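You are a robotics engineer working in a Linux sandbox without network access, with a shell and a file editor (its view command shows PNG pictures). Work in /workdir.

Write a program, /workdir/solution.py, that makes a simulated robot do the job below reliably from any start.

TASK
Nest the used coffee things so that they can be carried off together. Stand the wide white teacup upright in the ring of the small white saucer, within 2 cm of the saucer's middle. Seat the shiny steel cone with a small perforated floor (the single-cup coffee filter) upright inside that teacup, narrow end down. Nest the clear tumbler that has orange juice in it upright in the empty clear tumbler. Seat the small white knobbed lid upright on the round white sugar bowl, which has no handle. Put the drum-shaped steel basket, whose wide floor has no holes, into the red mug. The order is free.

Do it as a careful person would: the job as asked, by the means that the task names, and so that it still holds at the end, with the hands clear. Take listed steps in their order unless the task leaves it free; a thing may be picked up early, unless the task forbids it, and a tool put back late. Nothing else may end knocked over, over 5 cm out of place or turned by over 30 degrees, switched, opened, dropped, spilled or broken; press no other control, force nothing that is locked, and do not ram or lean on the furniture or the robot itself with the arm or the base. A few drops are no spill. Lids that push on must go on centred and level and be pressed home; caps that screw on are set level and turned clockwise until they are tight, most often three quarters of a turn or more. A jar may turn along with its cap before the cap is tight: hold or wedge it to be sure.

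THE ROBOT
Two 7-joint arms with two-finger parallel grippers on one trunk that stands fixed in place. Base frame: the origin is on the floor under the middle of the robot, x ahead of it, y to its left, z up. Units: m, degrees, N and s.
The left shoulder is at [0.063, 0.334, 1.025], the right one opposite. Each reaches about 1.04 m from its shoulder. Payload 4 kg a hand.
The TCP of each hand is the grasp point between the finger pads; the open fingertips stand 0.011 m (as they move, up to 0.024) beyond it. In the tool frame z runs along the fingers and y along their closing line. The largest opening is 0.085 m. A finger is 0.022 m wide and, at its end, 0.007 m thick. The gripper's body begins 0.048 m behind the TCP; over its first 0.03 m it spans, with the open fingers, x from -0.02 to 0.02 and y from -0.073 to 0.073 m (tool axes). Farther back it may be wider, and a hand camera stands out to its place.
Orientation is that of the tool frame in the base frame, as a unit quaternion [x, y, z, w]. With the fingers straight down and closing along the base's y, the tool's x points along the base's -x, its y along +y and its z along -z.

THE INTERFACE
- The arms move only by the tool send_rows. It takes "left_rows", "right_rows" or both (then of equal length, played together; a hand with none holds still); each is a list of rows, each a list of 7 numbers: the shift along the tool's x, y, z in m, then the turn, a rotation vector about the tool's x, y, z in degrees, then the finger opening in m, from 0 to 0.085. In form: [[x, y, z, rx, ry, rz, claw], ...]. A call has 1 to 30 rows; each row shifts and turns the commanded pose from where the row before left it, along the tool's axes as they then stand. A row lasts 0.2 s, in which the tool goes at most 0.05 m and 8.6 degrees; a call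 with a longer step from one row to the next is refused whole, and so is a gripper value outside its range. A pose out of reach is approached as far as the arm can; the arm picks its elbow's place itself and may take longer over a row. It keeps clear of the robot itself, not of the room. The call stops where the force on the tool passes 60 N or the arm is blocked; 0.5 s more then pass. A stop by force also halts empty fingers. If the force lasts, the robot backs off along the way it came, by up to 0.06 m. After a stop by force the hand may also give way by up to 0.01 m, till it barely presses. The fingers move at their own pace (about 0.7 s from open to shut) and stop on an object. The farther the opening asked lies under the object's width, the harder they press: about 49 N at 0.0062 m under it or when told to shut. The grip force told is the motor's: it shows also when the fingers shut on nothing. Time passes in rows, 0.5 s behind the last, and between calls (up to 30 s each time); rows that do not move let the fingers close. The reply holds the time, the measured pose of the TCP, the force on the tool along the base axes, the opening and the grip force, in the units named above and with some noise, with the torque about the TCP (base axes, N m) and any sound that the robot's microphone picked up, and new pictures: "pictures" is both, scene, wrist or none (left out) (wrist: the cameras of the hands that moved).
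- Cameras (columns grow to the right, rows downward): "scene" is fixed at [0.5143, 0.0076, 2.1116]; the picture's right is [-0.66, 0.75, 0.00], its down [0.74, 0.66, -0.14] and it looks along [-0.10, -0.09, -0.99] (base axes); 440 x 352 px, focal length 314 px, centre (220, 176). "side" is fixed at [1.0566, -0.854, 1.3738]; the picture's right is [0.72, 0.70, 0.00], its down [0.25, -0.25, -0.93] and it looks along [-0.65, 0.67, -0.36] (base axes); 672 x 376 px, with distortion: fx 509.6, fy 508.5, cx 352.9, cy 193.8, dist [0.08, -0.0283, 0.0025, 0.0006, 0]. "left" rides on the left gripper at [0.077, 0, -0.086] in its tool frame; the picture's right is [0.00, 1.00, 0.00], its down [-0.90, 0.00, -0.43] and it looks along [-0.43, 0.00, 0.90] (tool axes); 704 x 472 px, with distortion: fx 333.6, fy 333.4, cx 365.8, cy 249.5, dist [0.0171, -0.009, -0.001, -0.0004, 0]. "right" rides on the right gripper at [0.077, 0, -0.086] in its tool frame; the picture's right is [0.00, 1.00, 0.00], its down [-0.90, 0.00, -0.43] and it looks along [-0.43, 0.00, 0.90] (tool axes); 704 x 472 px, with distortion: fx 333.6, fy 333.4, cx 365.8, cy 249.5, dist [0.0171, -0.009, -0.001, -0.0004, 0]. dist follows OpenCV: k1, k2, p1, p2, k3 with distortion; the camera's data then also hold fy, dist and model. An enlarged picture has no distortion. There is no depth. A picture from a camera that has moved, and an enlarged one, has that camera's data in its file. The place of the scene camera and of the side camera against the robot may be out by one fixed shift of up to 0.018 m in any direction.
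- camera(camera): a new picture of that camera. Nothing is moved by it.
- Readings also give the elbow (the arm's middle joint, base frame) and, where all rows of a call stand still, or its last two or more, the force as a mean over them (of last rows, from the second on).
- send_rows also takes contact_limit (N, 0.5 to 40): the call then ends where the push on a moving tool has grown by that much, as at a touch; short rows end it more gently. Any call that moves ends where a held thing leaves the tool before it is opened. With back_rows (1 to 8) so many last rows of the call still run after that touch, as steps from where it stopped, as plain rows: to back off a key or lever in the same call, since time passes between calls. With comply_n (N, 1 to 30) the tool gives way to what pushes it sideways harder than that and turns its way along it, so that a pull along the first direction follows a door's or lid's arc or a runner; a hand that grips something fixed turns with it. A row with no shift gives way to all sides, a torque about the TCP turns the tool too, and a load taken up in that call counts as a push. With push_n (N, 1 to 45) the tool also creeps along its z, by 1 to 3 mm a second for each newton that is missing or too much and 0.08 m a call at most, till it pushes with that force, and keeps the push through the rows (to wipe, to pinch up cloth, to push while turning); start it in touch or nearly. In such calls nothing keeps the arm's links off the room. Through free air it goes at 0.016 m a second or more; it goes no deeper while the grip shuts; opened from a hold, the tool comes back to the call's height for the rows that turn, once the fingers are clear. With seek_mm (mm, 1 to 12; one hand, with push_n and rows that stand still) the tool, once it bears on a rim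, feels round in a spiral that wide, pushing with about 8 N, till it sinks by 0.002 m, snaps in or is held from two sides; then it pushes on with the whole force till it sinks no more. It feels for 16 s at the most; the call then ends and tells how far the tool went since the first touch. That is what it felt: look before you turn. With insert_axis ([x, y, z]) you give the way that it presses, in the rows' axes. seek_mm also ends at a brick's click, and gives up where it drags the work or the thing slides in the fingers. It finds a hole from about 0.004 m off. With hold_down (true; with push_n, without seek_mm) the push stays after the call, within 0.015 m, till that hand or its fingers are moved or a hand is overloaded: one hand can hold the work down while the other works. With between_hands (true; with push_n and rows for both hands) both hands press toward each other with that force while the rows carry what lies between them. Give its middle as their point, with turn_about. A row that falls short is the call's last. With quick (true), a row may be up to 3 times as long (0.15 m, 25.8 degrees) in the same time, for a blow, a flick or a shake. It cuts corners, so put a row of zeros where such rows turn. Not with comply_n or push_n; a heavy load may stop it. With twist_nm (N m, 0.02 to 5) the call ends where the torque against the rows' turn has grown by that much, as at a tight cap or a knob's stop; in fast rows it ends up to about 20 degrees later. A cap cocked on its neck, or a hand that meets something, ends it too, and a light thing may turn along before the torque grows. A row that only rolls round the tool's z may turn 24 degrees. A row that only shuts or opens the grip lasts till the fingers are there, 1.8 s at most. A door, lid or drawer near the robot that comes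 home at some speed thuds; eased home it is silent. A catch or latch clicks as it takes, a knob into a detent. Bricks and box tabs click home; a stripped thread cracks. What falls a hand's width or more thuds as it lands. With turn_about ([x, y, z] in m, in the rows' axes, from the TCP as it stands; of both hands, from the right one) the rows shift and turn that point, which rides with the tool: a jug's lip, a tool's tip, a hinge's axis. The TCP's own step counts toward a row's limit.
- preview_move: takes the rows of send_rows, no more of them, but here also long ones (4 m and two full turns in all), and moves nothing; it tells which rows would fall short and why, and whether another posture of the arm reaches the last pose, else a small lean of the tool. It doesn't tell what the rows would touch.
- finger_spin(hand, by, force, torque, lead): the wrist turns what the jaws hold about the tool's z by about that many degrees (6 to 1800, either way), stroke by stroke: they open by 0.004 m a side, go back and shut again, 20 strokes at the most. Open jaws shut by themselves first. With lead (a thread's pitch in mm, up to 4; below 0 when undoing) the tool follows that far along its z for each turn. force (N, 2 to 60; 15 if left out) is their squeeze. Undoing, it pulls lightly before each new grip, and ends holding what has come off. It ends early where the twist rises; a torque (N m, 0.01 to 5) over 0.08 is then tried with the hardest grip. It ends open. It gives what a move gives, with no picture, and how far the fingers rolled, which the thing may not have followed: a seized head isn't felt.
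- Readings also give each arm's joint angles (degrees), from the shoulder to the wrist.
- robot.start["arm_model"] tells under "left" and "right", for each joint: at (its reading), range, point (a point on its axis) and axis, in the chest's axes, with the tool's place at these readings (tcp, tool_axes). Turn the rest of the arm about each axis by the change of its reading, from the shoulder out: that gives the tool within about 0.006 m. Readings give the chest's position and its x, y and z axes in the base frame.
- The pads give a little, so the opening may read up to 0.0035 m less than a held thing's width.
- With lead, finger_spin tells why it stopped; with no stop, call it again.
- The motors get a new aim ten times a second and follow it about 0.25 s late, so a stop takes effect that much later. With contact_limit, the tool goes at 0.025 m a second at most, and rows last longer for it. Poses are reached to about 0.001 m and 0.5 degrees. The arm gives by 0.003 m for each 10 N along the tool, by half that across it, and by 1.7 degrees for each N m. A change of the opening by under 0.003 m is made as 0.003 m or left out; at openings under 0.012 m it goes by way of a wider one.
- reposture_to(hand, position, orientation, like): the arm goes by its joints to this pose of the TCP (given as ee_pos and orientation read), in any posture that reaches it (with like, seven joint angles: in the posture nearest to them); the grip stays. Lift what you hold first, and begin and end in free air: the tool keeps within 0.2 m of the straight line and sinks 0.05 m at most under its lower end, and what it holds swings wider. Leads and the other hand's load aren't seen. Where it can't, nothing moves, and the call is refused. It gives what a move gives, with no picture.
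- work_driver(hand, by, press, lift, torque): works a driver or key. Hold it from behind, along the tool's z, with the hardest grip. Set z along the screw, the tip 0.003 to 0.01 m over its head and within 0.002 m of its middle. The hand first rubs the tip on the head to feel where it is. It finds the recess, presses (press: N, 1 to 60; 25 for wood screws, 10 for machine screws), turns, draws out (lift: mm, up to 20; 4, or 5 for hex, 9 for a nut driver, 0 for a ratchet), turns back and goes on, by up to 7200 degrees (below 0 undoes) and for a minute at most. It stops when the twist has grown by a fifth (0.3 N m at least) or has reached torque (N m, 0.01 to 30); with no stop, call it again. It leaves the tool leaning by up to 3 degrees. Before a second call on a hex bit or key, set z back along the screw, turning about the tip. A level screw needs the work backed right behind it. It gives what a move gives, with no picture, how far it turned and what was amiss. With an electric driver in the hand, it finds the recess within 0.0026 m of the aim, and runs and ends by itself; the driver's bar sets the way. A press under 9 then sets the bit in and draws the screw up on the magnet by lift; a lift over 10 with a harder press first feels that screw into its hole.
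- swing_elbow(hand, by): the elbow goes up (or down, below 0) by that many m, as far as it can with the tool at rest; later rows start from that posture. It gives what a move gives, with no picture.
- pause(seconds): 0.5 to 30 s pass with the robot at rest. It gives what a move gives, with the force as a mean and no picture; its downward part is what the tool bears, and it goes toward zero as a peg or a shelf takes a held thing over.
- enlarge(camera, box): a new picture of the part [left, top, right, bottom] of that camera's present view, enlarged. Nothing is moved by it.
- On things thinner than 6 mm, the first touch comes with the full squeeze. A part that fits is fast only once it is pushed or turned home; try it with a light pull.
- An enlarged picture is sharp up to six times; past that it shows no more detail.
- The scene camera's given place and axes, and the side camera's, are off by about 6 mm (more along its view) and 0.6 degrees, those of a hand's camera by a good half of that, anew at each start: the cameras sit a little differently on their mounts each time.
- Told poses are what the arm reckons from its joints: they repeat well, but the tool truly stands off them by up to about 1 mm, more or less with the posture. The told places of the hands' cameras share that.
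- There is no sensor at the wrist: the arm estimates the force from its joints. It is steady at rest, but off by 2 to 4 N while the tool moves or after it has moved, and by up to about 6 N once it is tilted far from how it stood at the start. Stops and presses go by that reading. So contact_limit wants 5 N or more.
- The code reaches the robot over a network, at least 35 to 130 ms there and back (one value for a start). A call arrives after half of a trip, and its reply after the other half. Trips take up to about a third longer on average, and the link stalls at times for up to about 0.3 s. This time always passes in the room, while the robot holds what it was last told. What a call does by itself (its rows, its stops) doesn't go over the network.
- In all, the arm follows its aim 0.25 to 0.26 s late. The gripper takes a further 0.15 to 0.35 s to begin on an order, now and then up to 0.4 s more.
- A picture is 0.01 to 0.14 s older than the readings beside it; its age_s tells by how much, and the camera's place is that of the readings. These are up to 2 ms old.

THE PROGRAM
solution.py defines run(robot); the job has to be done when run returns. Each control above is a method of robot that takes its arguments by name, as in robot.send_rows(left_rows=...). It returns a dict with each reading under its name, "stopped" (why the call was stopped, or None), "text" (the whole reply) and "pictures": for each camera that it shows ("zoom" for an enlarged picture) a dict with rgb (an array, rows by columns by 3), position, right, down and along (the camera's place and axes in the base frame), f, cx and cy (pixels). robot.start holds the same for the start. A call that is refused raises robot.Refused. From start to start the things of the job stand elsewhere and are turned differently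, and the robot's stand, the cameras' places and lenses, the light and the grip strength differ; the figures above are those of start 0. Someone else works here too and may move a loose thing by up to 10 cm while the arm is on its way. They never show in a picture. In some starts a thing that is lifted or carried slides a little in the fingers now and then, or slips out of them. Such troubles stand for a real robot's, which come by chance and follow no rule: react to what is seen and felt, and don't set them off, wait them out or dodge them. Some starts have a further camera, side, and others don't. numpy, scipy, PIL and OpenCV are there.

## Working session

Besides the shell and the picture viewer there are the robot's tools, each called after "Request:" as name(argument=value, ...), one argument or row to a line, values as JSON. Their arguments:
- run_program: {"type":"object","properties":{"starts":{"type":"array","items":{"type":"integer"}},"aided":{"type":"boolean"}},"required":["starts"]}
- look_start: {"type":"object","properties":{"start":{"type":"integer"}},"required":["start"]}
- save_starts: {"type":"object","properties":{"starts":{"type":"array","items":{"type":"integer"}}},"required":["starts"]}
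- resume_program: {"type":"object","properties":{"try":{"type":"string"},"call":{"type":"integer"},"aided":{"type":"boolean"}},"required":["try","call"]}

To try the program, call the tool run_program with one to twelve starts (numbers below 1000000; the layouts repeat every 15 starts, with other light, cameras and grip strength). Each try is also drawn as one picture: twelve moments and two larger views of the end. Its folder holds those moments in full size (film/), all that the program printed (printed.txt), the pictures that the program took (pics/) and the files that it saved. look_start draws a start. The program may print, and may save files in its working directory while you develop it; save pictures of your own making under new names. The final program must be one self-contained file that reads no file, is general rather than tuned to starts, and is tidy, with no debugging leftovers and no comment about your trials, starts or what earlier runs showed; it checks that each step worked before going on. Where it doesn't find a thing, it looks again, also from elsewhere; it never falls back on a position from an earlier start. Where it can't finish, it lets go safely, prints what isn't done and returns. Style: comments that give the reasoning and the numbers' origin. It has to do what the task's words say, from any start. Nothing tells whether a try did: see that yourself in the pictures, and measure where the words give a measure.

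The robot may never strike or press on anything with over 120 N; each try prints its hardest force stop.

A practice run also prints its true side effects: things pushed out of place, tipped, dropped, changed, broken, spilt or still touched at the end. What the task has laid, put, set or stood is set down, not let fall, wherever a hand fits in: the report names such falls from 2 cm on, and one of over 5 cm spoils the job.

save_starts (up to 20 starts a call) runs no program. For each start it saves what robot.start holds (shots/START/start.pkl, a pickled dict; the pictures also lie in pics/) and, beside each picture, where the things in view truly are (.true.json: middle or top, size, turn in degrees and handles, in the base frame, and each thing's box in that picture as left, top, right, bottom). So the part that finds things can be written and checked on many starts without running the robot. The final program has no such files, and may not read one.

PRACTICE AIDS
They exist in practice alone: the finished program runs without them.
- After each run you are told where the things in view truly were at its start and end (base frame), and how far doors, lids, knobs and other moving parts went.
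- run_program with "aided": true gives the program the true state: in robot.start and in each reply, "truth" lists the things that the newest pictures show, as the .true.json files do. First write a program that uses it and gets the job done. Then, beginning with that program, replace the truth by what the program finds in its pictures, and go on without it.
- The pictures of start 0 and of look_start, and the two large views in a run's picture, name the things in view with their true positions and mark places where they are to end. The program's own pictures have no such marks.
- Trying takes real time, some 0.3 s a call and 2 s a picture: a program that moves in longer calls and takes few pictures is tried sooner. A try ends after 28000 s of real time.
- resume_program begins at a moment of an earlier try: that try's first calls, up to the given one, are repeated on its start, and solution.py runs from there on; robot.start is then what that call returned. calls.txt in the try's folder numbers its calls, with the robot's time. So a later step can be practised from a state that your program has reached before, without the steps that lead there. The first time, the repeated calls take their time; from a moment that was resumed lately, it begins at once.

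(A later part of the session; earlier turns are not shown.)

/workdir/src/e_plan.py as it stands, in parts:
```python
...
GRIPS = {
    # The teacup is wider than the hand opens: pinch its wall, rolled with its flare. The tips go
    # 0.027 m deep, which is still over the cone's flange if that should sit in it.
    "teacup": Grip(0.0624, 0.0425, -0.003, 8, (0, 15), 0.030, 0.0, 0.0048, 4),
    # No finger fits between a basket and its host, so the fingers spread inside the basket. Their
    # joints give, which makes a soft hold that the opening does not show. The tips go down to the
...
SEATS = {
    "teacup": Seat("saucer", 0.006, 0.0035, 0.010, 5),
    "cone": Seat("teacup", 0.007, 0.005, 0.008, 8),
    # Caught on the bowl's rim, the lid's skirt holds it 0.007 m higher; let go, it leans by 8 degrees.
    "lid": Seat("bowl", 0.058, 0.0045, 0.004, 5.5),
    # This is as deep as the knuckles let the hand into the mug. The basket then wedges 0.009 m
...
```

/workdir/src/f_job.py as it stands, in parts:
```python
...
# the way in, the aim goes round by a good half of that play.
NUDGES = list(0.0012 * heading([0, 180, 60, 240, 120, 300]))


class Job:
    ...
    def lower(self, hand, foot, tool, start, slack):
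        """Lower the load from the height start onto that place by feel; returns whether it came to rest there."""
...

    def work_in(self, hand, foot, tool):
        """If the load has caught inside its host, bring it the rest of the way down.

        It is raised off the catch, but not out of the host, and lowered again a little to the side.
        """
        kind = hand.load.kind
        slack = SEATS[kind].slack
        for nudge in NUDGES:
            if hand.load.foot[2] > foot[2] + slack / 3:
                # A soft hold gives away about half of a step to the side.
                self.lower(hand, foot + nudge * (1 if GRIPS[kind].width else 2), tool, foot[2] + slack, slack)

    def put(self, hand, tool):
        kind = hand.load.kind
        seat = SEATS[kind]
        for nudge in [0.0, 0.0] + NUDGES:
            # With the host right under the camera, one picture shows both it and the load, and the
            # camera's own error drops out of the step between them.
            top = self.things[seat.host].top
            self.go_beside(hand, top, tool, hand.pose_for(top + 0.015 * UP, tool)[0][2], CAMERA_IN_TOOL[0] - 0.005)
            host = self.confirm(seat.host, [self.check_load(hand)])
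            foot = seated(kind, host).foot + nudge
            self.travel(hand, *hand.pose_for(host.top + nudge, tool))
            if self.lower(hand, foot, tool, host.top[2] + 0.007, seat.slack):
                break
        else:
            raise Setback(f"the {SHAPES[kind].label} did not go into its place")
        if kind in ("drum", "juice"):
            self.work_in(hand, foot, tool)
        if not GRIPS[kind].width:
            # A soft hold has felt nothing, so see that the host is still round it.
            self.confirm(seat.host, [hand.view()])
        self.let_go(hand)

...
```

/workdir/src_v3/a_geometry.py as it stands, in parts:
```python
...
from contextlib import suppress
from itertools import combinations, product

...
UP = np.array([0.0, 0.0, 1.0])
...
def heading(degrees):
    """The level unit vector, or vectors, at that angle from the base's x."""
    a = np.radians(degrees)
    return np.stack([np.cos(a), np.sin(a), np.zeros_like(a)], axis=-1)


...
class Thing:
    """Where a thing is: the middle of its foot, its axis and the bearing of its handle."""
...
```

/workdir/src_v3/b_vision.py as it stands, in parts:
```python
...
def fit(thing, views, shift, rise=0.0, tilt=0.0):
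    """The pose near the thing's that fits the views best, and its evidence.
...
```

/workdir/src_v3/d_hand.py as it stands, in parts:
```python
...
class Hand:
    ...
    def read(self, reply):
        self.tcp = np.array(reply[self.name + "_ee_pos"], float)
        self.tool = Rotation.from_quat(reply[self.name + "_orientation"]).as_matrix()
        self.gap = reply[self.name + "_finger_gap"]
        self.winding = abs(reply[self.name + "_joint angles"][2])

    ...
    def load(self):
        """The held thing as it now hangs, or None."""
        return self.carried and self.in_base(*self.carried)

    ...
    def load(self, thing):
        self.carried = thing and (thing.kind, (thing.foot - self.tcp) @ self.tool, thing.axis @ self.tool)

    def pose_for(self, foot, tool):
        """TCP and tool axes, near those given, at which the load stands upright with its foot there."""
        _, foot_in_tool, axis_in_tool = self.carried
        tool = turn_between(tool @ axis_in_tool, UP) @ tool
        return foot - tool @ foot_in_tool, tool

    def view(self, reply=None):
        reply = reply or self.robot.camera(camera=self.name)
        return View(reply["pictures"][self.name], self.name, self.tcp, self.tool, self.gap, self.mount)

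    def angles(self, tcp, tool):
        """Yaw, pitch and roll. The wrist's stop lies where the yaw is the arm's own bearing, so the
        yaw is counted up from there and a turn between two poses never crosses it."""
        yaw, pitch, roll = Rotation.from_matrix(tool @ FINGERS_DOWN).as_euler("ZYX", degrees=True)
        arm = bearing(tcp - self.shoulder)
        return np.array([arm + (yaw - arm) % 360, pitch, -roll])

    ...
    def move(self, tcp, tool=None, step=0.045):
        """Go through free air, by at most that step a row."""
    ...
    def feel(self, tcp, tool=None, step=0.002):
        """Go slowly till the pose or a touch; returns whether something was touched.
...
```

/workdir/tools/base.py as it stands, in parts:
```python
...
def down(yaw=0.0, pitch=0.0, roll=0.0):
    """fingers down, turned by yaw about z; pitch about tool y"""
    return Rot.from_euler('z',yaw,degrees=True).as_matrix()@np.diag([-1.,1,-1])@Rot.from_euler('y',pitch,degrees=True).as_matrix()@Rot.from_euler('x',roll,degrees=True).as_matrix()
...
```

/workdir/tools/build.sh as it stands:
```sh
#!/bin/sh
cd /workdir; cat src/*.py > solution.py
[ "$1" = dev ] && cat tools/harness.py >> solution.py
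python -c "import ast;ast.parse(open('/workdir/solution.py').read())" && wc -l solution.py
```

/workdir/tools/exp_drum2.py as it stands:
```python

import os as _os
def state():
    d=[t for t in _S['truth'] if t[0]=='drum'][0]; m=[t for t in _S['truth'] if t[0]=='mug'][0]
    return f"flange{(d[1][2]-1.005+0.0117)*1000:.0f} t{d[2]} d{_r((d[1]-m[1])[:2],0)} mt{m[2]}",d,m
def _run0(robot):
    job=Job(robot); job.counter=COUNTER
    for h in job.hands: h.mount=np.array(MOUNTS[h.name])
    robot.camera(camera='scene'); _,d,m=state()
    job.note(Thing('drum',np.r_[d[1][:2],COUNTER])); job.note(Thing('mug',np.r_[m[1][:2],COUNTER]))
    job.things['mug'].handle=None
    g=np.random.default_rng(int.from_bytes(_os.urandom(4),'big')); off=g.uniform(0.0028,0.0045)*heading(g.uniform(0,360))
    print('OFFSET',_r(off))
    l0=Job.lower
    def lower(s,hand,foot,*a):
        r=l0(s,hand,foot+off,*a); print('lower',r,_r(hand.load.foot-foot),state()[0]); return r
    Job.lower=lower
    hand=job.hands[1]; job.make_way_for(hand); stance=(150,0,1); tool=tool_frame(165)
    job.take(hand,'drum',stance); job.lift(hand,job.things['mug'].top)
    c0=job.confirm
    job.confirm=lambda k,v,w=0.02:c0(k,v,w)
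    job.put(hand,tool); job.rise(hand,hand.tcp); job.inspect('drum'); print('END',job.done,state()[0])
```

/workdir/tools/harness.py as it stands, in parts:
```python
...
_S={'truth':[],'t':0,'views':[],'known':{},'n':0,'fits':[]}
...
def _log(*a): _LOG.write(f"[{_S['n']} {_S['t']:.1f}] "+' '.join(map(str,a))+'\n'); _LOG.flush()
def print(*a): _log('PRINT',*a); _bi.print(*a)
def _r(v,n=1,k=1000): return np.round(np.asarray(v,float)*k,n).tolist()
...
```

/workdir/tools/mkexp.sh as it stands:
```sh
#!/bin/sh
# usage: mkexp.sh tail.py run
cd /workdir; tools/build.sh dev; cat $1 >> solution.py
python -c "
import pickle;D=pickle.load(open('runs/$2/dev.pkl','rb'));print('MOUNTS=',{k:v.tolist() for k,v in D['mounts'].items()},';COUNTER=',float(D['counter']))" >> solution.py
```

```bash
cd /workdir && grep -n "juice\|glass" runs/036_start1000/log.txt | cut -c1-260 | head -40; cat > tools/exp_state.py <<'E'

def state():
    G=sorted([t for t in _S['truth'] if t[0]=='glass'],key=lambda t:t[1][2])
    return f"up z{G[1][1][2]*1000-1030:.0f} t{G[1][2]} d{_r((G[1][1]-G[0][1])[:2],0)} low {G[0][1].tolist()} t{G[0][2]}",G
def _run0(robot):
    job=Job(robot); hand=job.hands[1]; job.counter=COUNTER
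    for h in job.hands: h.mount=np.array(MOUNTS[h.name])
    r=robot.camera(camera='scene'); print(state()[0]); print([t for t in _S['raw'] if t['name']=='tumbler'])
    print(hand.tcp,hand.angles(hand.tcp,hand.tool),hand.gap,r['right_contact_force'])
    v=hand.view(); _,G=state()
    t,s=fit(Thing('juice',G[1][1]-0.046*UP),[v],0.001,0.002,4); print(t.foot,t.axis,s)
E
tools/mkexp.sh tools/exp_state.py 036_start1000
```

```text
24:[32 57.3] search juice [0.4658, -0.1277, 0.9104] None err [-0.2, 0.3, 0.4]
25:[32 57.3] search glass [0.445, -0.4039, 0.9104] None err [-0.0, -0.9, 0.4]
135:[129 192.8] PLAN juice right 195 0 -1 [180.   0.   3.]
137:[131 195.8] fit confirm<take juice v[46] score 0.68 moved [0.2, -0.7, 0.0] tilt 0.0 | err [0.0, -0.5, 0.4] true tilt 0
139:[133 197.6] fit confirm<take juice v[47] score 0.63 moved [-0.1, 0.2, 0.0] tilt 0.0 | err [-0.1, -0.3, 0.4] true tilt 0
143:[137 204.1]   r move<lift n=4 p=[0.4759, -0.1648, 1.0125] gap=0.0057 gf=38.6 F=[2.5, 1.4, -4.3] j=[0, 22, -28, 87, 8, 71, -14]   *glass [0.466, -0.13, 0.976] tilt 0 foot 0.93
144:[138 204.1] fit check_load<lift juice v[48] score 0.52 moved [0.3, -0.5, -0.4] tilt 0.4 | err [0.4, 0.2, -0.3] true tilt 0
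145:[139 206.8]   r move<lift n=5 p=[0.4759, -0.1644, 1.1027] gap=0.0057 gf=38.5 F=[1.7, 0.9, -3.5] j=[1, 20, -28, 73, 6, 87, -12]   *glass [0.466, -0.129, 1.066] tilt 0 foot 1.02
146:[140 206.8] fit check_load<lift juice v[49] score 0.48 moved [0.4, -1.1, 0.3] tilt 0.8 | err [0.5, -1.0, 0.6] true tilt 0
147:[141 210.4]   r move<travel n=10 p=[0.3725, -0.4096, 1.1012] gap=0.0057 gf=39.0 F=[0.8, 0.0, -5.0] j=[-29, 2, -12, 94, -2, 84, 17]   *glass [0.372, -0.373, 1.065] tilt 0 foot 1.018
148:[142 210.4] fit check_load<put juice v[50] score 0.53 moved [0.3, -0.5, -0.3] tilt 0.2 | err [0.4, -0.1, -0.3] true tilt 0
149:[142 210.4] fit confirm<put glass v[50] score 0.61 moved [0.3, 0.0, 0.0] tilt 0.0 | err [0.2, -0.8, 0.4] true tilt 0
150:[143 212.9]   r move<travel n=3 p=[0.4461, -0.4404, 1.1032] gap=0.0057 gf=39.0 F=[0.6, -0.8, -3.8] j=[-30, 13, -15, 81, 0, 86, 15]   *glass [0.446, -0.404, 1.067] tilt 0 foot 1.02
151:[144 213.8]   r move<lower n=1 p=[0.4441, -0.4404, 1.0916] gap=0.0057 gf=38.7 F=[1.2, -0.3, -1.9] j=[-30, 13, -15, 83, 0, 84, 15]   *glass [0.444, -0.404, 1.055] tilt 0 foot 1.009
152:[145 216.8]   r feel<lower n=19 p=[0.4448, -0.4399, 1.0725] gap=0.0057 gf=38.5 F=[1.3, 2.7, -2.4] j=[-30, 13, -15, 86, 0, 80, 15] STOP stopped in row 13 (right hand): the force on the tool changed by as much as was asked; the commanded pose now lies on the
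153:[145 216.8] LOWER juice put True [-0.4, 0.4, 5.5]
154:[146 217.6]   r move<lower n=1 p=[0.445, -0.4404, 1.0759] gap=0.0057 gf=38.2 F=[1.7, 0.0, -3.5] j=[-30, 13, -15, 85, 0, 81, 15]   *glass [0.445, -0.404, 1.039] tilt 0 foot 0.993
155:[147 219.8]   r feel<lower n=11 p=[0.4455, -0.4404, 1.0668] gap=0.0057 gf=38.1 F=[0.2, 1.7, -4.6] j=[-29, 13, -15, 87, 0, 79, 15] STOP stopped in row 8 (right hand): the force on the tool changed by as much as was asked; the commanded pose now lies on the 
156:[147 219.8] LOWER juice work_in True [-0.9, -0.3, -0.3]
161:[153 225.2] fit inspect<transfer juice v[51, 52] score 0.75 moved [-0.4, -0.2, -0.7] tilt 0.5 | err [-0.1, -0.1, -0.3] true tilt 1
164:[157 227.6] fit inspect<attempt juice v[53, 54] score 0.75 moved [0.3, -0.5, -1.4] tilt 1.1 | err [0.5, -0.4, -1.0] true tilt 1
181:[175 246.3] END ['cone', 'drum', 'juice', 'lid', 'teacup'] 0.9103997395354992
1128 solution.py
```

Request:
resume_program(
  try="035_start1000",
  call=163,
  aided=true,
)

```text
start 1000: the program ran to its end; ended at 248 s after 1 calls; force stops 0; side effects: glass is still touched; picture: runs/037_start1000/film.png
truly, at the start (base frame, m): teacup middle [0.537, 0.575, 0.941], turned -90.0 degrees; saucer middle [0.487, 0.4, 0.92], turned -42.0 degrees; single filter basket middle [0.574, 0.039, 0.923], turned -158.0 degrees; teacup top [0.537, 0.587, 0.917], turned -90.0 degrees; sugar bowl lid middle [0.513, 0.203, 0.928], turned -21.0 degrees; sugar bowl middle [0.609, -0.072, 0.942], turned -97.0 degrees; tumbler middle [0.466, -0.128, 0.956], turned -75.0 degrees; tumbler middle [0.445, -0.403, 0.956], turned -107.0 degrees; blind filter basket middle [0.611, -0.189, 0.922], turned -51.0 degrees; mug middle [0.585,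 -0.462, 0.957], turned -36.0 degrees
truly, at the end (base frame, m): teacup middle [0.485, 0.389, 0.947], turned -104.0 degrees; saucer middle [0.487, 0.4, 0.92], turned -42.0 degrees; single filter basket middle [0.487, 0.4, 0.936], turned -147.0 degrees; teacup top [0.488, 0.401, 0.923], turned -104.0 degrees; sugar bowl lid middle [0.609, -0.072, 0.986], turned -16.0 degrees; sugar bowl middle [0.609, -0.072, 0.942], turned -97.0 degrees; tumbler middle [0.445, -0.403, 1.036], turned -95.0 degrees; tumbler middle [0.445, -0.403, 0.956], turned -107.0 degrees; blind filter basket middle [0.573, -0.453, 0.963], turned -1.0 degrees; mug middle [0.585, -0.462, 0.957], turned -35.0 degrees; sponge middle [0.695, -0.62, 0.926]; steel milk jug middle [0.76, -0.49, 0.965], turned 110.0 degrees; teaspoon middle [0.695, 0.52, 0.917], turned -87.0 degrees; grinder brush middle [0.677, 0.701, 0.92], turned -88.0 degrees; measuring jug middle [0.83, -0.655, 0.982], turned -105.0 degrees
truly, parts that move: power button slides from 0 (shut) to 2 (open) mm: -0 at the start, -0 to -0 on the way, -0 at the end; one-cup button slides from 0 (shut) to 2 (open) mm: -0 at the start, -0 to -0 on the way, -0 at the end; two-cup button slides from 0 (shut) to 2 (open) mm: -0 at the start, -0 to -0 on the way, -0 at the end; hot water button slides from 0 (shut) to 2 (open) mm: -0 at the start, -0 to -0 on the way, -0 at the end; grind size dial turns from 0 (shut) to 120 (open) degrees: 60 at the start, 60 to 60 on the way, 60 at the end; kitchen scale tare button slides from 0 (shut) to 2 (open) mm: -0 at the start, -0 to -0 on the way, -0 at the end; steam knob turns from 0 (shut) to 90 (open) degrees: 0 at the start, 0 to 0 on the way, 0 at the end; top drawer slides from 0 (shut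) to 475 (open) mm: 0 at the start, 0 to 0 on the way, 0 at the end
up z6 t0 d[0.0, 0.0] low [0.445, -0.403, 0.956] t0
[{'name': 'tumbler', 'centre': [0.445, -0.403, 1.036], 'size': [0.08, 0.078, 0.092], 'yaw': -95.0, 'tilt': 0, 'foot_top_z': [0.99, 1.082]}, {'name': 'tumbler', 'centre': [0.445, -0.403, 0.956], 'size': [0.08, 0.078, 0.092], 'yaw': -107.0, 'tilt': 0, 'foot_top_z': [0.91, 1.002]}]
Traceback (most recent call last):
  File "solution.py", line 1124, in run
    try: _run0(_Robot(robot))
         ~~~~~^^^^^^^^^^^^^^^
  File "solution.py", line 1137, in _run0
    print(hand.tcp,hand.angles(hand.tcp,hand.tool),hand.gap,r['right_contact_force'])
                                                            ~^^^^^^^^^^^^^^^^^^^^^^^
KeyError: 'right_contact_force'
```

```bash
cd /workdir && cat > tools/exp_state.py <<'E'

def state():
    G=sorted([t for t in _S['raw'] if t['name']=='tumbler'],key=lambda t:t['centre'][2]); c=[np.array(t['centre']) for t in G]
    return f"up z{c[1][2]*1000-1030:.0f} t{G[1]['tilt']} d{_r((c[1]-c[0])[:2],0)} yaw {G[1]['yaw']-G[0]['yaw']} low {_r(c[0],0)} t{G[0]['tilt']}",c
def _run0(robot):
    job=Job(robot); hand=job.hands[1]; job.counter=COUNTER
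    for h in job.hands: h.mount=np.array(MOUNTS[h.name])
    robot.camera(camera='scene'); s,c=state(); print(s); hand.gap_asked=0.0
    hand.load=Thing('juice',c[1]-0.046*UP); foot=hand.load.foot-0.006*UP; tool0=hand.tool
    for yaw in (0,4,8,12,16,20,-4,-8,-12):
        tool=Rotation.from_euler('z',yaw,degrees=True).as_matrix()@tool0; out=''
        for off in ((0,0),(0.6,0),(-0.6,0),(0,0.6),(0,-0.6)):
            f=foot+np.r_[off,0]/1000
            hand.move(*hand.pose_for(f+0.0095*UP,tool)); hand.feel(*hand.pose_for(f+0.0015*UP,tool),step=0.002)
            out+=f" {(hand.load.foot[2]-foot[2])*1000:.0f}"
        _log('TRIAL',yaw,out,state()[0]); print(yaw,out,state()[0])
E
tools/mkexp.sh tools/exp_state.py 036_start1000; python - <<'E'
import glob,pickle,re
for run in sorted(glob.glob('runs/0[23]*/dev.pkl')):
    log=open(run.replace('dev.pkl','log.txt')).read()
    L=re.findall(r'LOWER juice (put|work_in) \w+ \[(.*?)\]',log)
    if not L or 'TRIAL' in log: continue
    D=pickle.load(open(run,'rb'))
    for v in D['views'][::-1]:
        G=sorted([t for t in v['truth'] or [] if t['name']=='tumbler' and 'centre' in t],key=lambda t:t['centre'][2])
        if len(G)==2 and G[1]['centre'][2]>1.02:
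            print(run.split('/')[1],(G[1]['yaw']-G[0]['yaw'])%360,[float(x[1].split(',')[2]) for x in L]); break
E
```

```text
1128 solution.py
021_start62 189.0 [5.5, 6.0, 0.2]
021_start63 58.0 [0.8]
021_start64 75.0 [0.3]
021_start65 210.0 [1.1]
021_start66 246.0 [0.9]
021_start67 214.0 [5.7, 1.0]
021_start68 315.0 [0.4]
021_start69 262.0 [-0.8]
021_start70 17.0 [-0.9]
021_start71 76.0 [-0.5]
021_start72 51.0 [-0.3]
021_start73 156.0 [0.2]
027_start74 109.0 [-0.4]
027_start75 197.0 [5.4, 5.6, 6.1, -0.2]
027_start76 5.0 [5.4, 6.3, 0.1]
027_start80 210.0 [-0.1]
027_start83 314.0 [6.0, 6.8, 6.4, 0.8]
027_start87 50.0 [0.1]
036_start1000 17.0 [5.5, -0.3]
```

Request:
resume_program(
  try="035_start1000",
  call=163,
  aided=true,
)

```text
start 1000: the program ran to its end; ended at 350 s after 91 calls; force stops 0; side effects: glass is still touched; picture: runs/038_start1000/film.png
truly, at the start (base frame, m): teacup middle [0.537, 0.575, 0.941], turned -90.0 degrees; saucer middle [0.487, 0.4, 0.92], turned -42.0 degrees; single filter basket middle [0.574, 0.039, 0.923], turned -158.0 degrees; teacup top [0.537, 0.587, 0.917], turned -90.0 degrees; sugar bowl lid middle [0.513, 0.203, 0.928], turned -21.0 degrees; sugar bowl middle [0.609, -0.072, 0.942], turned -97.0 degrees; tumbler middle [0.466, -0.128, 0.956], turned -75.0 degrees; tumbler middle [0.445, -0.403, 0.956], turned -107.0 degrees; blind filter basket middle [0.611, -0.189, 0.922], turned -51.0 degrees; mug middle [0.585, -0.462, 0.957], turned -36.0 degrees
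truly, at the end (base frame, m): teacup middle [0.485, 0.389, 0.947], turned -104.0 degrees; saucer middle [0.487, 0.4, 0.92], turned -42.0 degrees; single filter basket middle [0.487, 0.4, 0.936], turned -147.0 degrees; teacup top [0.488, 0.401, 0.923], turned -104.0 degrees; sugar bowl lid middle [0.609, -0.072, 0.986], turned -16.0 degrees; sugar bowl middle [0.609, -0.072, 0.942], turned -97.0 degrees; tumbler middle [0.444, -0.404, 1.031], turned -107.0 degrees; tumbler middle [0.444, -0.404, 0.956], turned -108.0 degrees; blind filter basket middle [0.573, -0.453, 0.963], turned -1.0 degrees; mug middle [0.585, -0.462, 0.957], turned -35.0 degrees; sponge middle [0.695, -0.62, 0.926]; steel milk jug middle [0.76, -0.49, 0.965], turned 110.0 degrees; teaspoon middle [0.695, 0.52, 0.917], turned -87.0 degrees; grinder brush middle [0.677, 0.701, 0.92], turned -88.0 degrees
up z6 t0 d[0.0, 0.0] yaw 12.0 low [445.0, -403.0, 956.0] t0
0  6 6 6 6 6 up z6 t0 d[-1.0, 0.0] yaw 12.0 low [445.0, -403.0, 956.0] t0
4  1 5 6 1 1 up z1 t0 d[1.0, 0.0] yaw 16.0 low [444.0, -404.0, 956.0] t0
8  1 2 2 1 1 up z1 t0 d[1.0, 0.0] yaw 20.0 low [444.0, -404.0, 956.0] t0
12  1 1 2 2 1 up z1 t0 d[0.0, 0.0] yaw 24.0 low [444.0, -404.0, 956.0] t0
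16  2 1 1 0 2 up z2 t1 d[1.0, -1.0] yaw 30.0 low [444.0, -403.0, 956.0] t0
20  2 6 5 3 6 up z6 t1 d[1.0, -1.0] yaw 32.0 low [444.0, -403.0, 956.0] t0
-4  2 1 5 1 6 up z6 t1 d[1.0, 0.0] yaw 8.0 low [443.0, -403.0, 956.0] t0
-8  2 1 2 2 6 up z6 t1 d[0.0, 0.0] yaw 4.0 low [444.0, -403.0, 956.0] t0
-12  1 1 1 1 1 up z1 t1 d[0.0, 0.0] yaw 1.0 low [444.0, -404.0, 956.0] t1
```

```bash
cd /workdir && cat > tools/exp_twist.py <<'E'

def state():
    G=sorted([t for t in _S['raw'] if t['name']=='tumbler'],key=lambda t:t['centre'][2]); c=[np.array(t['centre']) for t in G]
    return f"up z{c[1][2]*1000-1030:.0f} t{G[1]['tilt']} d{_r((c[1]-c[0])[:2],0)} yaw {G[1]['yaw']-G[0]['yaw']} low {_r(c[0],0)} t{G[0]['tilt']}",c
N=[np.zeros(3)]+NUDGES
SEQ={'old':[(n,0) for n in NUDGES]*2,
     'zip':[(N[k%7],(8,-8,0)[k%3]) for k in range(12)],
     'zip2':[(N[0],8),(N[0],-8)]+[(0.85*NUDGES[k%6],(0,8,-8,4,-4)[k%5]) for k in range(10)]}
def _run0(robot):
    job=Job(robot); hand=job.hands[1]; job.counter=COUNTER
    robot.camera(camera='scene'); s,c=state(); hand.gap_asked=0.0
    hand.load=Thing('juice',c[1]-0.046*UP); foot=hand.load.foot-0.006*UP; tool0=hand.tool
    g=np.random.default_rng(1); R={k:[] for k in SEQ}
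    def hop(f,yaw):
        tool=Rotation.from_euler('z',yaw,degrees=True).as_matrix()@tool0
        hand.move(*hand.pose_for(f+0.0095*UP,tool)); hand.feel(*hand.pose_for(f+0.0015*UP,tool),step=0.002)
        return hand.load.foot[2]-foot[2]<0.0035
    for trial in range(24):
        yaw=g.uniform(-11,11); off=g.uniform(0,0.0018)*heading(g.uniform(0,360))
        for name,seq in SEQ.items():
            f=np.r_[state()[1][0][:2],foot[2]]+off; k=0
            ok=hop(f,yaw)
            for n,t in seq:
                if ok: break
                ok=hop(f+n,yaw+t); k+=1
            R[name].append(k if ok else 99); _log('TRIAL',name,round(yaw),_r(off[:2]),k,ok,state()[0])
            hand.move(hand.tcp+(0.0095+foot[2]-hand.load.foot[2])*UP)
    for k in R: print(k,R[k])
E
tools/mkexp.sh tools/exp_twist.py 036_start1000
```

```text
1128 solution.py
```

Request:
resume_program(
  try="035_start1000",
  call=163,
  aided=true,
)

```text
start 1000: the program ran to its end; ended at 1036 s after 709 calls; force stops 0; side effects: glass was pushed out of place; glass is still touched; picture: runs/039_start1000/film.png
truly, at the start (base frame, m): teacup middle [0.537, 0.575, 0.941], turned -90.0 degrees; saucer middle [0.487, 0.4, 0.92], turned -42.0 degrees; single filter basket middle [0.574, 0.039, 0.923], turned -158.0 degrees; teacup top [0.537, 0.587, 0.917], turned -90.0 degrees; sugar bowl lid middle [0.513, 0.203, 0.928], turned -21.0 degrees; sugar bowl middle [0.609, -0.072, 0.942], turned -97.0 degrees; tumbler middle [0.466, -0.128, 0.956], turned -75.0 degrees; tumbler middle [0.445, -0.403, 0.956], turned -107.0 degrees; blind filter basket middle [0.611, -0.189, 0.922], turned -51.0 degrees; mug middle [0.585, -0.462, 0.957], turned -36.0 degrees
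truly, at the end (base frame, m): teacup middle [0.485, 0.389, 0.947], turned -104.0 degrees; saucer middle [0.487, 0.4, 0.92], turned -42.0 degrees; single filter basket middle [0.487, 0.4, 0.936], turned -147.0 degrees; teacup top [0.488, 0.401, 0.923], turned -104.0 degrees; sugar bowl lid middle [0.609, -0.072, 0.986], turned -16.0 degrees; sugar bowl middle [0.609, -0.072, 0.942], turned -97.0 degrees; tumbler middle [0.453, -0.467, 1.03], turned -96.0 degrees; tumbler middle [0.454, -0.467, 0.956], turned -97.0 degrees; blind filter basket middle [0.573, -0.453, 0.963], turned -1.0 degrees; mug middle [0.585, -0.462, 0.957], turned -35.0 degrees; sponge middle [0.695, -0.62, 0.926]; steel milk jug middle [0.76, -0.49, 0.965], turned 110.0 degrees; measuring jug middle [0.83, -0.655, 0.982], turned -105.0 degrees; teaspoon middle [0.695, 0.52, 0.917], turned -87.0 degrees; grinder brush middle [0.677, 0.701, 0.92], turned -88.0 degrees
old [0, 8, 0, 1, 0, 0, 0, 0, 0, 0, 0, 0, 0, 3, 0, 0, 1, 0, 99, 99, 99, 99, 99, 99]
zip [2, 0, 1, 1, 0, 0, 0, 0, 0, 0, 0, 0, 1, 1, 0, 0, 1, 0, 99, 99, 99, 99, 99, 99]
zip2 [0, 1, 2, 1, 0, 0, 0, 0, 0, 0, 0, 2, 1, 2, 0, 0, 1, 0, 99, 99, 99, 99, 99, 99]
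```

```bash
cd /workdir && grep TRIAL runs/039_start1000/log.txt | sed -n '46,62p' | cut -c1-170; grep -A14 "TRIAL zip2" runs/039_start1000/log.txt | sed -n '/^\[2[3-9][0-9] /p' | head -0; awk '/TRIAL/{n++} n>=53 && n<=54' runs/039_start1000/log.txt | cut -c1-120,230-420 | head -24
```

```text
[192 456.3] TRIAL old 0 [0.0, -0.9] 0 True up z0 t0 d[0.0, 0.0] yaw -6.0 low [441.0, -444.0, 956.0] t0
[195 460.1] TRIAL zip 0 [0.0, -0.9] 0 True up z1 t0 d[0.0, 0.0] yaw -6.0 low [441.0, -447.0, 956.0] t0
[198 462.9] TRIAL zip2 0 [0.0, -0.9] 0 True up z0 t0 d[1.0, 0.0] yaw -6.0 low [441.0, -449.0, 956.0] t1
[203 468.7] TRIAL old -8 [-0.6, -1.3] 1 True up z0 t0 d[0.0, 0.0] yaw -10.0 low [442.0, -451.0, 956.0] t0
[208 474.0] TRIAL zip -8 [-0.6, -1.3] 1 True up z1 t0 d[0.0, 0.0] yaw -3.0 low [441.0, -453.0, 956.0] t0
[213 480.3] TRIAL zip2 -8 [-0.6, -1.3] 1 True up z0 t0 d[0.0, 0.0] yaw -4.0 low [442.0, -455.0, 956.0] t0
[216 483.3] TRIAL old 6 [0.1, -0.3] 0 True up z0 t0 d[0.0, 0.0] yaw 3.0 low [442.0, -456.0, 956.0] t0
[219 486.2] TRIAL zip 6 [0.1, -0.3] 0 True up z0 t0 d[0.0, 0.0] yaw 3.0 low [442.0, -456.0, 956.0] t0
[222 489.3] TRIAL zip2 6 [0.1, -0.3] 0 True up z0 t0 d[1.0, 0.0] yaw 3.0 low [442.0, -457.0, 956.0] t0
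[249 521.5] TRIAL old -7 [0.1, -0.1] 12 False up z1 t0 d[0.0, 0.0] yaw -7.0 low [444.0, -458.0, 956.0] t0
[276 557.4] TRIAL zip -7 [0.1, -0.1] 12 False up z0 t0 d[0.0, 1.0] yaw -20.0 low [444.0, -462.0, 956.0] t0
[303 590.0] TRIAL zip2 -7 [0.1, -0.1] 12 False up z0 t0 d[0.0, 1.0] yaw -19.0 low [443.0, -463.0, 956.0] t0
[330 617.8] TRIAL old 8 [-1.6, 0.3] 12 False up z0 t0 d[0.0, 0.0] yaw -3.0 low [442.0, -463.0, 956.0] t0
[357 648.6] TRIAL zip 8 [-1.6, 0.3] 12 False up z0 t1 d[-1.0, 0.0] yaw -2.0 low [441.0, -463.0, 956.0] t0
[384 679.5] TRIAL zip2 8 [-1.6, 0.3] 12 False up z0 t1 d[-1.0, -1.0] yaw -2.0 low [441.0, -462.0, 956.0] t0
[411 706.9] TRIAL old -5 [-0.0, -0.0] 12 False up z0 t1 d[0.0, -1.0] yaw -2.0 low [442.0, -462.0, 956.0] t0
[438 737.7] TRIAL zip -5 [-0.0, -0.0] 12 False up z0 t1 d[-1.0, 0.0] yaw -2.0 low [443.0, -463.0, 956.0] t0
[219 486.2] TRIAL zip 6 [0.1, -0.3] 0 True up z0 t0 d[0.0, 0.0] yaw 3.0 low [442.0, -456.0, 956.0] t0
[220 487.0]   r move<_run0 n=1 p=[0.4468, -0.493, 1.0793] gap=0.0044 gf=37.3 F=[-0.7, 0.5, -4.1] j=[-27, 16, -3, 81, -1,
[221 487.8]   r move<hop n=1 p=[0.4458, -0.4936, 1.0791] gap=0.0044 gf=37.5 F=[-0.8, 1.5, -2.9] j=[-27, 15, -3, 81, -1, 
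[222 489.3]   r feel<hop n=5 p=[0.447, -0.4936, 1.0713] gap=0.0044 gf=37.1 F=[0.1, 0.3, -1.5] j=[-27, 16, -3, 82, -1, 82
[222 489.3] TRIAL zip2 6 [0.1, -0.3] 0 True up z0 t0 d[1.0, 0.0] yaw 3.0 low [442.0, -457.0, 956.0] t0
[223 490.1]   r move<_run0 n=1 p=[0.4469, -0.494, 1.0783] gap=0.0044 gf=38.1 F=[-0.3, 0.3, -3.8] j=[-27, 16, -3, 81, -1,
[224 491.2]   r move<hop n=3 p=[0.4398, -0.4942, 1.079] gap=0.0044 gf=36.9 F=[0.3, 0.2, -3.6] j=[-26, 15, -1, 83, -2, 83
[225 493.0]   r feel<hop n=5 p=[0.4395, -0.494, 1.0746] gap=0.0044 gf=37.6 F=[0.5, 0.7, -3.9] j=[-26, 14, -1, 84, -2, 82d pose now lies on the row's line, as far along as t  *glass [0.444, -0.458, 1.03] tilt 0 foot 0.984
[226 493.9]   r move<hop n=1 p=[0.4396, -0.494, 1.078] gap=0.0044 gf=37.2 F=[-0.3, 0.8, -7.1] j=[-26, 14, -1, 83, -2, 82
[227 495.3]   r feel<hop n=4 p=[0.4404, -0.4943, 1.0744] gap=0.0044 gf=37.3 F=[-0.6, 1.9, -2.0] j=[-26, 15, -1, 83, -2, ded pose now lies on the row's line, as far along as t  *glass [0.445, -0.458, 1.03] tilt 0 foot 0.984 *glass [0.445, -0.458, 0.956] tilt 0 foot 0.91
[228 496.1]   r move<hop n=1 p=[0.4381, -0.4935, 1.0775] gap=0.0044 gf=37.5 F=[1.1, 1.6, -7.4] j=[-26, 14, -1, 83, -2, 8
[229 497.9]   r feel<hop n=4 p=[0.4379, -0.4944, 1.0745] gap=0.0044 gf=36.6 F=[1.0, 1.6, -3.2] j=[-27, 14, -1, 84, -3, 8ed pose now lies on the row's line, as far along as t  *glass [0.442, -0.458, 1.03] tilt 0 foot 0.984 *glass [0.443, -0.458, 0.956] tilt 0 foot 0.91
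[230 498.6]   r move<hop n=1 p=[0.4392, -0.4928, 1.0793] gap=0.0044 gf=37.8 F=[1.2, 0.3, -4.3] j=[-26, 14, -1, 83, -2, 8
[231 500.2]   r feel<hop n=5 p=[0.4393, -0.4931, 1.0752] gap=0.0044 gf=37.3 F=[0.3, 0.6, -4.7] j=[-26, 14, -1, 83, -2, 8ed pose now lies on the row's line, as far along as t  *glass [0.443, -0.457, 1.031] tilt 0 foot 0.984
[232 501.0]   r move<hop n=1 p=[0.4393, -0.4945, 1.0788] gap=0.0044 gf=37.3 F=[2.0, 2.2, -3.4] j=[-27, 14, -1, 83, -3, 8
[233 502.6]   r feel<hop n=4 p=[0.4392, -0.4946, 1.0749] gap=0.0044 gf=37.1 F=[2.1, 0.3, -4.4] j=[-26, 14, -1, 84, -2, 8ed pose now lies on the row's line, as far along as t  *glass [0.444, -0.458, 1.03] tilt 0 foot 0.984
[234 503.4]   r move<hop n=1 p=[0.4372, -0.4937, 1.0782] gap=0.0044 gf=37.5 F=[1.3, 1.3, -5.8] j=[-26, 14, -1, 83, -2, 8
[235 504.8]   r feel<hop n=4 p=[0.4381, -0.4937, 1.0752] gap=0.0044 gf=37.5 F=[0.6, 0.2, -1.2] j=[-26, 14, -1, 84, -2, 8ed pose now lies on the row's line, as far along as t  *glass [0.442, -0.457, 1.031] tilt 0 foot 0.984 *glass [0.442, -0.458, 0.956] tilt 0 foot 0.91
[236 505.6]   r move<hop n=1 p=[0.4403, -0.4938, 1.079] gap=0.0044 gf=37.5 F=[-0.8, -0.5, -4.3] j=[-26, 15, -1, 83, -2, 
[237 507.1]   r feel<hop n=5 p=[0.4396, -0.4947, 1.0747] gap=0.0044 gf=37.1 F=[1.2, 0.6, -2.1] j=[-26, 14, -1, 83, -2, 8ed pose now lies on the row's line, as far along as t  *glass [0.444, -0.458, 1.03] tilt 0 foot 0.984
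[238 507.9]   r move<hop n=1 p=[0.4405, -0.4954, 1.0778] gap=0.0044 gf=37.2 F=[-0.3, 1.2, -5.9] j=[-26, 15, -1, 83, -2, 
[239 509.5]   r feel<hop n=4 p=[0.4403, -0.4936, 1.0744] gap=0.0044 gf=37.3 F=[1.6, 1.2, -3.2] j=[-26, 15, -1, 83, -2, 8ed pose now lies on the row's line, as far along as t  *glass [0.444, -0.457, 1.03] tilt 0 foot 0.984 *glass [0.444, -0.457, 0.956] tilt 0 foot 0.91
[240 510.3]   r move<hop n=1 p=[0.4381, -0.4941, 1.0788] gap=0.0044 gf=37.3 F=[2.1, 1.0, -4.3] j=[-26, 14, -1, 83, -2, 8
[241 511.9]   r feel<hop n=4 p=[0.4379, -0.4949, 1.0751] gap=0.0044 gf=38.0 F=[2.0, 0.0, -2.9] j=[-26, 14, -1, 84, -2, 8ed pose now lies on the row's line, as far along as t  *glass [0.442, -0.459, 1.031] tilt 1 foot 0.984 *glass [0.442, -0.459, 0.956] tilt 1 foot 0.91
```

```bash
cd /workdir && python - <<'E'
p='src/f_job.py'; s=open(p).read()
s=s.replace('''NUDGES = list(0.0012 * heading([0, 180, 60, 240, 120, 300]))
''','''NUDGES = [np.zeros(3), *0.0012 * heading([0, 180, 60, 240, 120, 300])]
# The tumblers are not quite round: their fit goes from tight to free within some 8 degrees of turn.
TWISTS = (8, -8, 0)
''')
old=s[s.index('    def work_in('):s.index('    def put(self')]
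new='''    def work_in(self, hand, foot, tool):
        """If the load has caught inside its host, bring it the rest of the way down.

        It is raised off the catch, but not out of the host, and lowered again a little to the side
        or turned. A soft hold gives away about half of a step to the side, so its steps are doubled.
        """
        kind = hand.load.kind
        slack, steps = SEATS[kind].slack, 1 if GRIPS[kind].width else 2
        for nudge, twist in zip(NUDGES, cycle(TWISTS)):
            if hand.load.foot[2] > foot[2] + slack / 3:
                turned = Rotation.from_euler("z", twist, degrees=True).as_matrix() @ tool
                self.lower(hand, foot + steps * nudge, turned, foot[2] + slack, slack)

'''
s=s.replace(old,new)
s=s.replace("for nudge in [0.0, 0.0] + NUDGES:","for nudge in NUDGES[:1] + NUDGES:")
open(p,'w').write(s)
p='src/a_geometry.py'; s=open(p).read()
s=s.replace("from itertools import combinations, product","from itertools import combinations, cycle, product")
open(p,'w').write(s)
E
tools/mkexp.sh tools/exp_drum2.py 027_start80
```

```text
1131 solution.py
```

Request:
resume_program(
  try="027_start80",
  call=105,
  aided=true,
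)

```text
start 80: the program ran to its end; ended at 228 s after 40 calls; force stops 0; side effects: none; picture: runs/040_start80/film.png
truly, at the start (base frame, m): teacup middle [0.444, 0.386, 0.941], turned -90.0 degrees; saucer middle [0.578, 0.157, 0.92], turned 5.0 degrees; single filter basket middle [0.432, 0.061, 0.923], turned -26.0 degrees; teacup top [0.444, 0.398, 0.917], turned -90.0 degrees; sugar bowl lid middle [0.46, -0.07, 0.928], turned -90.0 degrees; sugar bowl middle [0.584, -0.018, 0.942], turned -33.0 degrees; tumbler middle [0.519, -0.17, 0.956], turned 5.0 degrees; tumbler middle [0.477, -0.492, 0.956], turned 140.0 degrees; blind filter basket middle [0.626, -0.219, 0.922], turned -3.0 degrees; mug middle [0.55, -0.366, 0.957], turned 9.0 degrees
truly, at the end (base frame, m): teacup middle [0.576, 0.143, 0.947], turned -105.0 degrees; saucer middle [0.578, 0.157, 0.92], turned 5.0 degrees; single filter basket middle [0.579, 0.154, 0.936], turned -26.0 degrees; teacup top [0.579, 0.155, 0.923], turned -105.0 degrees; sugar bowl lid middle [0.583, -0.018, 0.986], turned -60.0 degrees; sugar bowl middle [0.584, -0.018, 0.942], turned -33.0 degrees; tumbler middle [0.519, -0.17, 0.956], turned 5.0 degrees; tumbler middle [0.477, -0.492, 0.956], turned 140.0 degrees; blind filter basket middle [0.53, -0.369, 0.935], turned 13.0 degrees; mug middle [0.55, -0.366, 0.957], turned 5.0 degrees; grinder brush middle [0.677, 0.651, 0.92], turned -88.0 degrees; steel milk jug middle [0.76, -0.54, 0.965], turned 110.0 degrees
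truly, parts that move: two-cup button slides from 0 (shut) to 2 (open) mm: -0 at the start, -0 to -0 on the way, -0 at the end; hot water button slides from 0 (shut) to 2 (open) mm: -0 at the start, -0 to -0 on the way, -0 at the end; one-cup button slides from 0 (shut) to 2 (open) mm: -0 at the start, -0 to -0 on the way, -0 at the end; power button slides from 0 (shut) to 2 (open) mm: -0 at the start, -0 to -0 on the way, -0 at the end; steam wand turns from 0 (shut) to 38 (open) degrees: -0 at the start, -0 to -0 on the way, -0 at the end; steam knob turns from 0 (shut) to 90 (open) degrees: 0 at the start, 0 to 0 on the way, 0 at the end
OFFSET [2.5, 1.5, 0.0]
lower True [3.3, 1.4, 16.8] flange1 t3 d[4.0, 2.0] mt0
lower True [2.2, 1.1, 16.7] flange-0 t8 d[3.0, 4.0] mt0
lower True [2.9, 1.1, 17.2] flange2 t5 d[5.0, -2.0] mt0
lower True [2.7, 1.8, 16.5] flange1 t1 d[-1.0, -2.0] mt0
lower True [1.9, 1.6, 16.0] flange-0 t8 d[3.0, -2.0] mt0
lower True [2.6, 2.0, 16.7] flange1 t5 d[1.0, -6.0] mt1
lower True [2.7, 0.9, 15.5] flange-0 t7 d[-0.0, -5.0] mt0
lower True [2.1, 2.2, 15.8] flange1 t6 d[3.0, -6.0] mt1
END {'drum'} flange-58 t14 d[-2.0, -1.0] mt0
```

Request:
resume_program(
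  try="027_start80",
  call=105,
  aided=true,
)

```text
start 80: the program ran to its end; ended at 226 s after 38 calls; force stops 0; side effects: none; picture: runs/041_start80/film.png
truly, at the start (base frame, m): teacup middle [0.444, 0.386, 0.941], turned -90.0 degrees; saucer middle [0.578, 0.157, 0.92], turned 5.0 degrees; single filter basket middle [0.432, 0.061, 0.923], turned -26.0 degrees; teacup top [0.444, 0.398, 0.917], turned -90.0 degrees; sugar bowl lid middle [0.46, -0.07, 0.928], turned -90.0 degrees; sugar bowl middle [0.584, -0.018, 0.942], turned -33.0 degrees; tumbler middle [0.519, -0.17, 0.956], turned 5.0 degrees; tumbler middle [0.477, -0.492, 0.956], turned 140.0 degrees; blind filter basket middle [0.626, -0.219, 0.922], turned -3.0 degrees; mug middle [0.55, -0.366, 0.957], turned 9.0 degrees
truly, at the end (base frame, m): teacup middle [0.576, 0.143, 0.947], turned -105.0 degrees; saucer middle [0.578, 0.157, 0.92], turned 5.0 degrees; single filter basket middle [0.579, 0.154, 0.936], turned -26.0 degrees; teacup top [0.579, 0.155, 0.923], turned -105.0 degrees; sugar bowl lid middle [0.583, -0.018, 0.986], turned -60.0 degrees; sugar bowl middle [0.584, -0.018, 0.942], turned -33.0 degrees; tumbler middle [0.519, -0.17, 0.956], turned 5.0 degrees; tumbler middle [0.477, -0.492, 0.956], turned 140.0 degrees; blind filter basket middle [0.531, -0.377, 0.935], turned 5.0 degrees; mug middle [0.547, -0.372, 0.957], turned 9.0 degrees; grinder brush middle [0.677, 0.651, 0.92], turned -88.0 degrees; steel milk jug middle [0.76, -0.54, 0.965], turned 110.0 degrees
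truly, parts that move: two-cup button slides from 0 (shut) to 2 (open) mm: -0 at the start, -0 to -0 on the way, -0 at the end; hot water button slides from 0 (shut) to 2 (open) mm: -0 at the start, -0 to -0 on the way, -0 at the end; one-cup button slides from 0 (shut) to 2 (open) mm: -0 at the start, -0 to -0 on the way, -0 at the end; power button slides from 0 (shut) to 2 (open) mm: -0 at the start, -0 to -0 on the way, -0 at the end; steam wand turns from 0 (shut) to 38 (open) degrees: -0 at the start, -0 to -0 on the way, -0 at the end; steam knob turns from 0 (shut) to 90 (open) degrees: 0 at the start, 0 to 0 on the way, 0 at the end
OFFSET [-0.7, -2.8, 0.0]
lower True [-0.4, -2.7, 18.4] flange1 t0 d[-0.0, -4.0] mt0
lower True [-1.0, -2.5, 17.4] flange1 t6 d[-0.0, -5.0] mt0
lower True [-0.7, -2.3, 16.2] flange-0 t7 d[2.0, -5.0] mt0
lower True [0.4, -2.9, 16.7] flange-0 t7 d[-1.0, -6.0] mt0
lower True [-1.1, -3.1, 15.7] flange-2 t9 d[3.0, -4.0] mt0
lower True [0.1, -2.6, 17.6] flange-0 t9 d[-0.0, -5.0] mt0
lower True [-0.7, -2.6, 0.3] flange-19 t13 d[2.0, -1.0] mt1
END {'drum'} flange-58 t14 d[2.0, -2.0] mt0
```

Request:
resume_program(
  try="027_start80",
  call=105,
  aided=true,
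)

```text
start 80: the program ran to its end; ended at 221 s after 33 calls; force stops 0; side effects: blind basket is still touched; picture: runs/042_start80/film.png
truly, at the start (base frame, m): teacup middle [0.444, 0.386, 0.941], turned -90.0 degrees; saucer middle [0.578, 0.157, 0.92], turned 5.0 degrees; single filter basket middle [0.432, 0.061, 0.923], turned -26.0 degrees; teacup top [0.444, 0.398, 0.917], turned -90.0 degrees; sugar bowl lid middle [0.46, -0.07, 0.928], turned -90.0 degrees; sugar bowl middle [0.584, -0.018, 0.942], turned -33.0 degrees; tumbler middle [0.519, -0.17, 0.956], turned 5.0 degrees; tumbler middle [0.477, -0.492, 0.956], turned 140.0 degrees; blind filter basket middle [0.626, -0.219, 0.922], turned -3.0 degrees; mug middle [0.55, -0.366, 0.957], turned 9.0 degrees
truly, at the end (base frame, m): teacup middle [0.576, 0.143, 0.947], turned -105.0 degrees; saucer middle [0.578, 0.157, 0.92], turned 5.0 degrees; single filter basket middle [0.579, 0.154, 0.936], turned -26.0 degrees; teacup top [0.579, 0.155, 0.923], turned -105.0 degrees; sugar bowl lid middle [0.583, -0.018, 0.986], turned -60.0 degrees; sugar bowl middle [0.584, -0.018, 0.942], turned -33.0 degrees; tumbler middle [0.519, -0.17, 0.956], turned 5.0 degrees; tumbler middle [0.477, -0.492, 0.956], turned 140.0 degrees; blind filter basket middle [0.539, -0.377, 0.977], turned 13.0 degrees; mug middle [0.552, -0.37, 0.958], turned 17.0 degrees; steel milk jug middle [0.76, -0.54, 0.965], turned 110.0 degrees; sponge middle [0.695, -0.67, 0.926]; yellow microfibre cloth middle [0.773, -0.075, 0.915], its own corners [[0.682, 0.079, 0.916], [0.673, -0.214, 0.925], [0.867, -0.23, 0.914], [0.874, 0.073, 0.913]], 98% lying open; grinder brush middle [0.677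, 0.651, 0.92], turned -88.0 degrees; measuring jug middle [0.83, -0.705, 0.982], turned -105.0 degrees
truly, parts that move: two-cup button slides from 0 (shut) to 2 (open) mm: -0 at the start, -0 to -0 on the way, -0 at the end; hot water button slides from 0 (shut) to 2 (open) mm: -0 at the start, -0 to -0 on the way, -0 at the end; one-cup button slides from 0 (shut) to 2 (open) mm: -0 at the start, -0 to -0 on the way, -0 at the end; power button slides from 0 (shut) to 2 (open) mm: -0 at the start, -0 to -0 on the way, -0 at the end; steam wand turns from 0 (shut) to 38 (open) degrees: -0 at the start, -0 to -0 on the way, -0 at the end; steam knob turns from 0 (shut) to 90 (open) degrees: 0 at the start, 0 to 0 on the way, 0 at the end
OFFSET [3.1, -3.2, 0.0]
lower True [2.8, -3.2, 17.7] flange2 t2 d[4.0, -5.0] mt0
lower True [3.1, -2.9, 17.4] flange1 t3 d[3.0, -5.0] mt0
lower True [3.7, -2.6, 17.4] flange1 t2 d[6.0, -4.0] mt1
lower True [3.3, -3.3, 14.2] flange-0 t6 d[1.0, -4.0] mt0
lower True [2.7, -3.6, 15.4] flange1 t6 d[5.0, -3.0] mt1
lower True [3.3, -2.6, 15.2] flange-0 t6 d[3.0, -5.0] mt1
lower True [2.6, -3.1, 15.0] flange-1 t14 d[4.0, -2.0] mt0
lower True [2.8, -3.2, 0.3] flange-16 t13 d[4.0, -3.0] mt4
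'drum'); print('END',job.done,state()[0])
    ~~~~~~~^^^^^^^^^^^
  File "solution.py", line 980, in put
    self.confirm(seat.host, [hand.view()])
    ~~~~~~~~~~~~^^^^^^^^^^^^^^^^^^^^^^^^^^
  File "solution.py", line 1152, in <lambda>
    job.confirm=lambda k,v,w=0.02:c0(k,v,w)
                                  ~~^^^^^^^
  File "solution.py", line 855, in confirm
    self.doubt(kind, "is not where it was")
    ~~~~~~~~~~^^^^^^^^^^^^^^^^^^^^^^^^^^^^^
  File "solution.py", line 741, in doubt
    raise Setback(f"the {SHAPES[kind].label} {why}")
<run_path>.Setback: the red mug is not where it was
```

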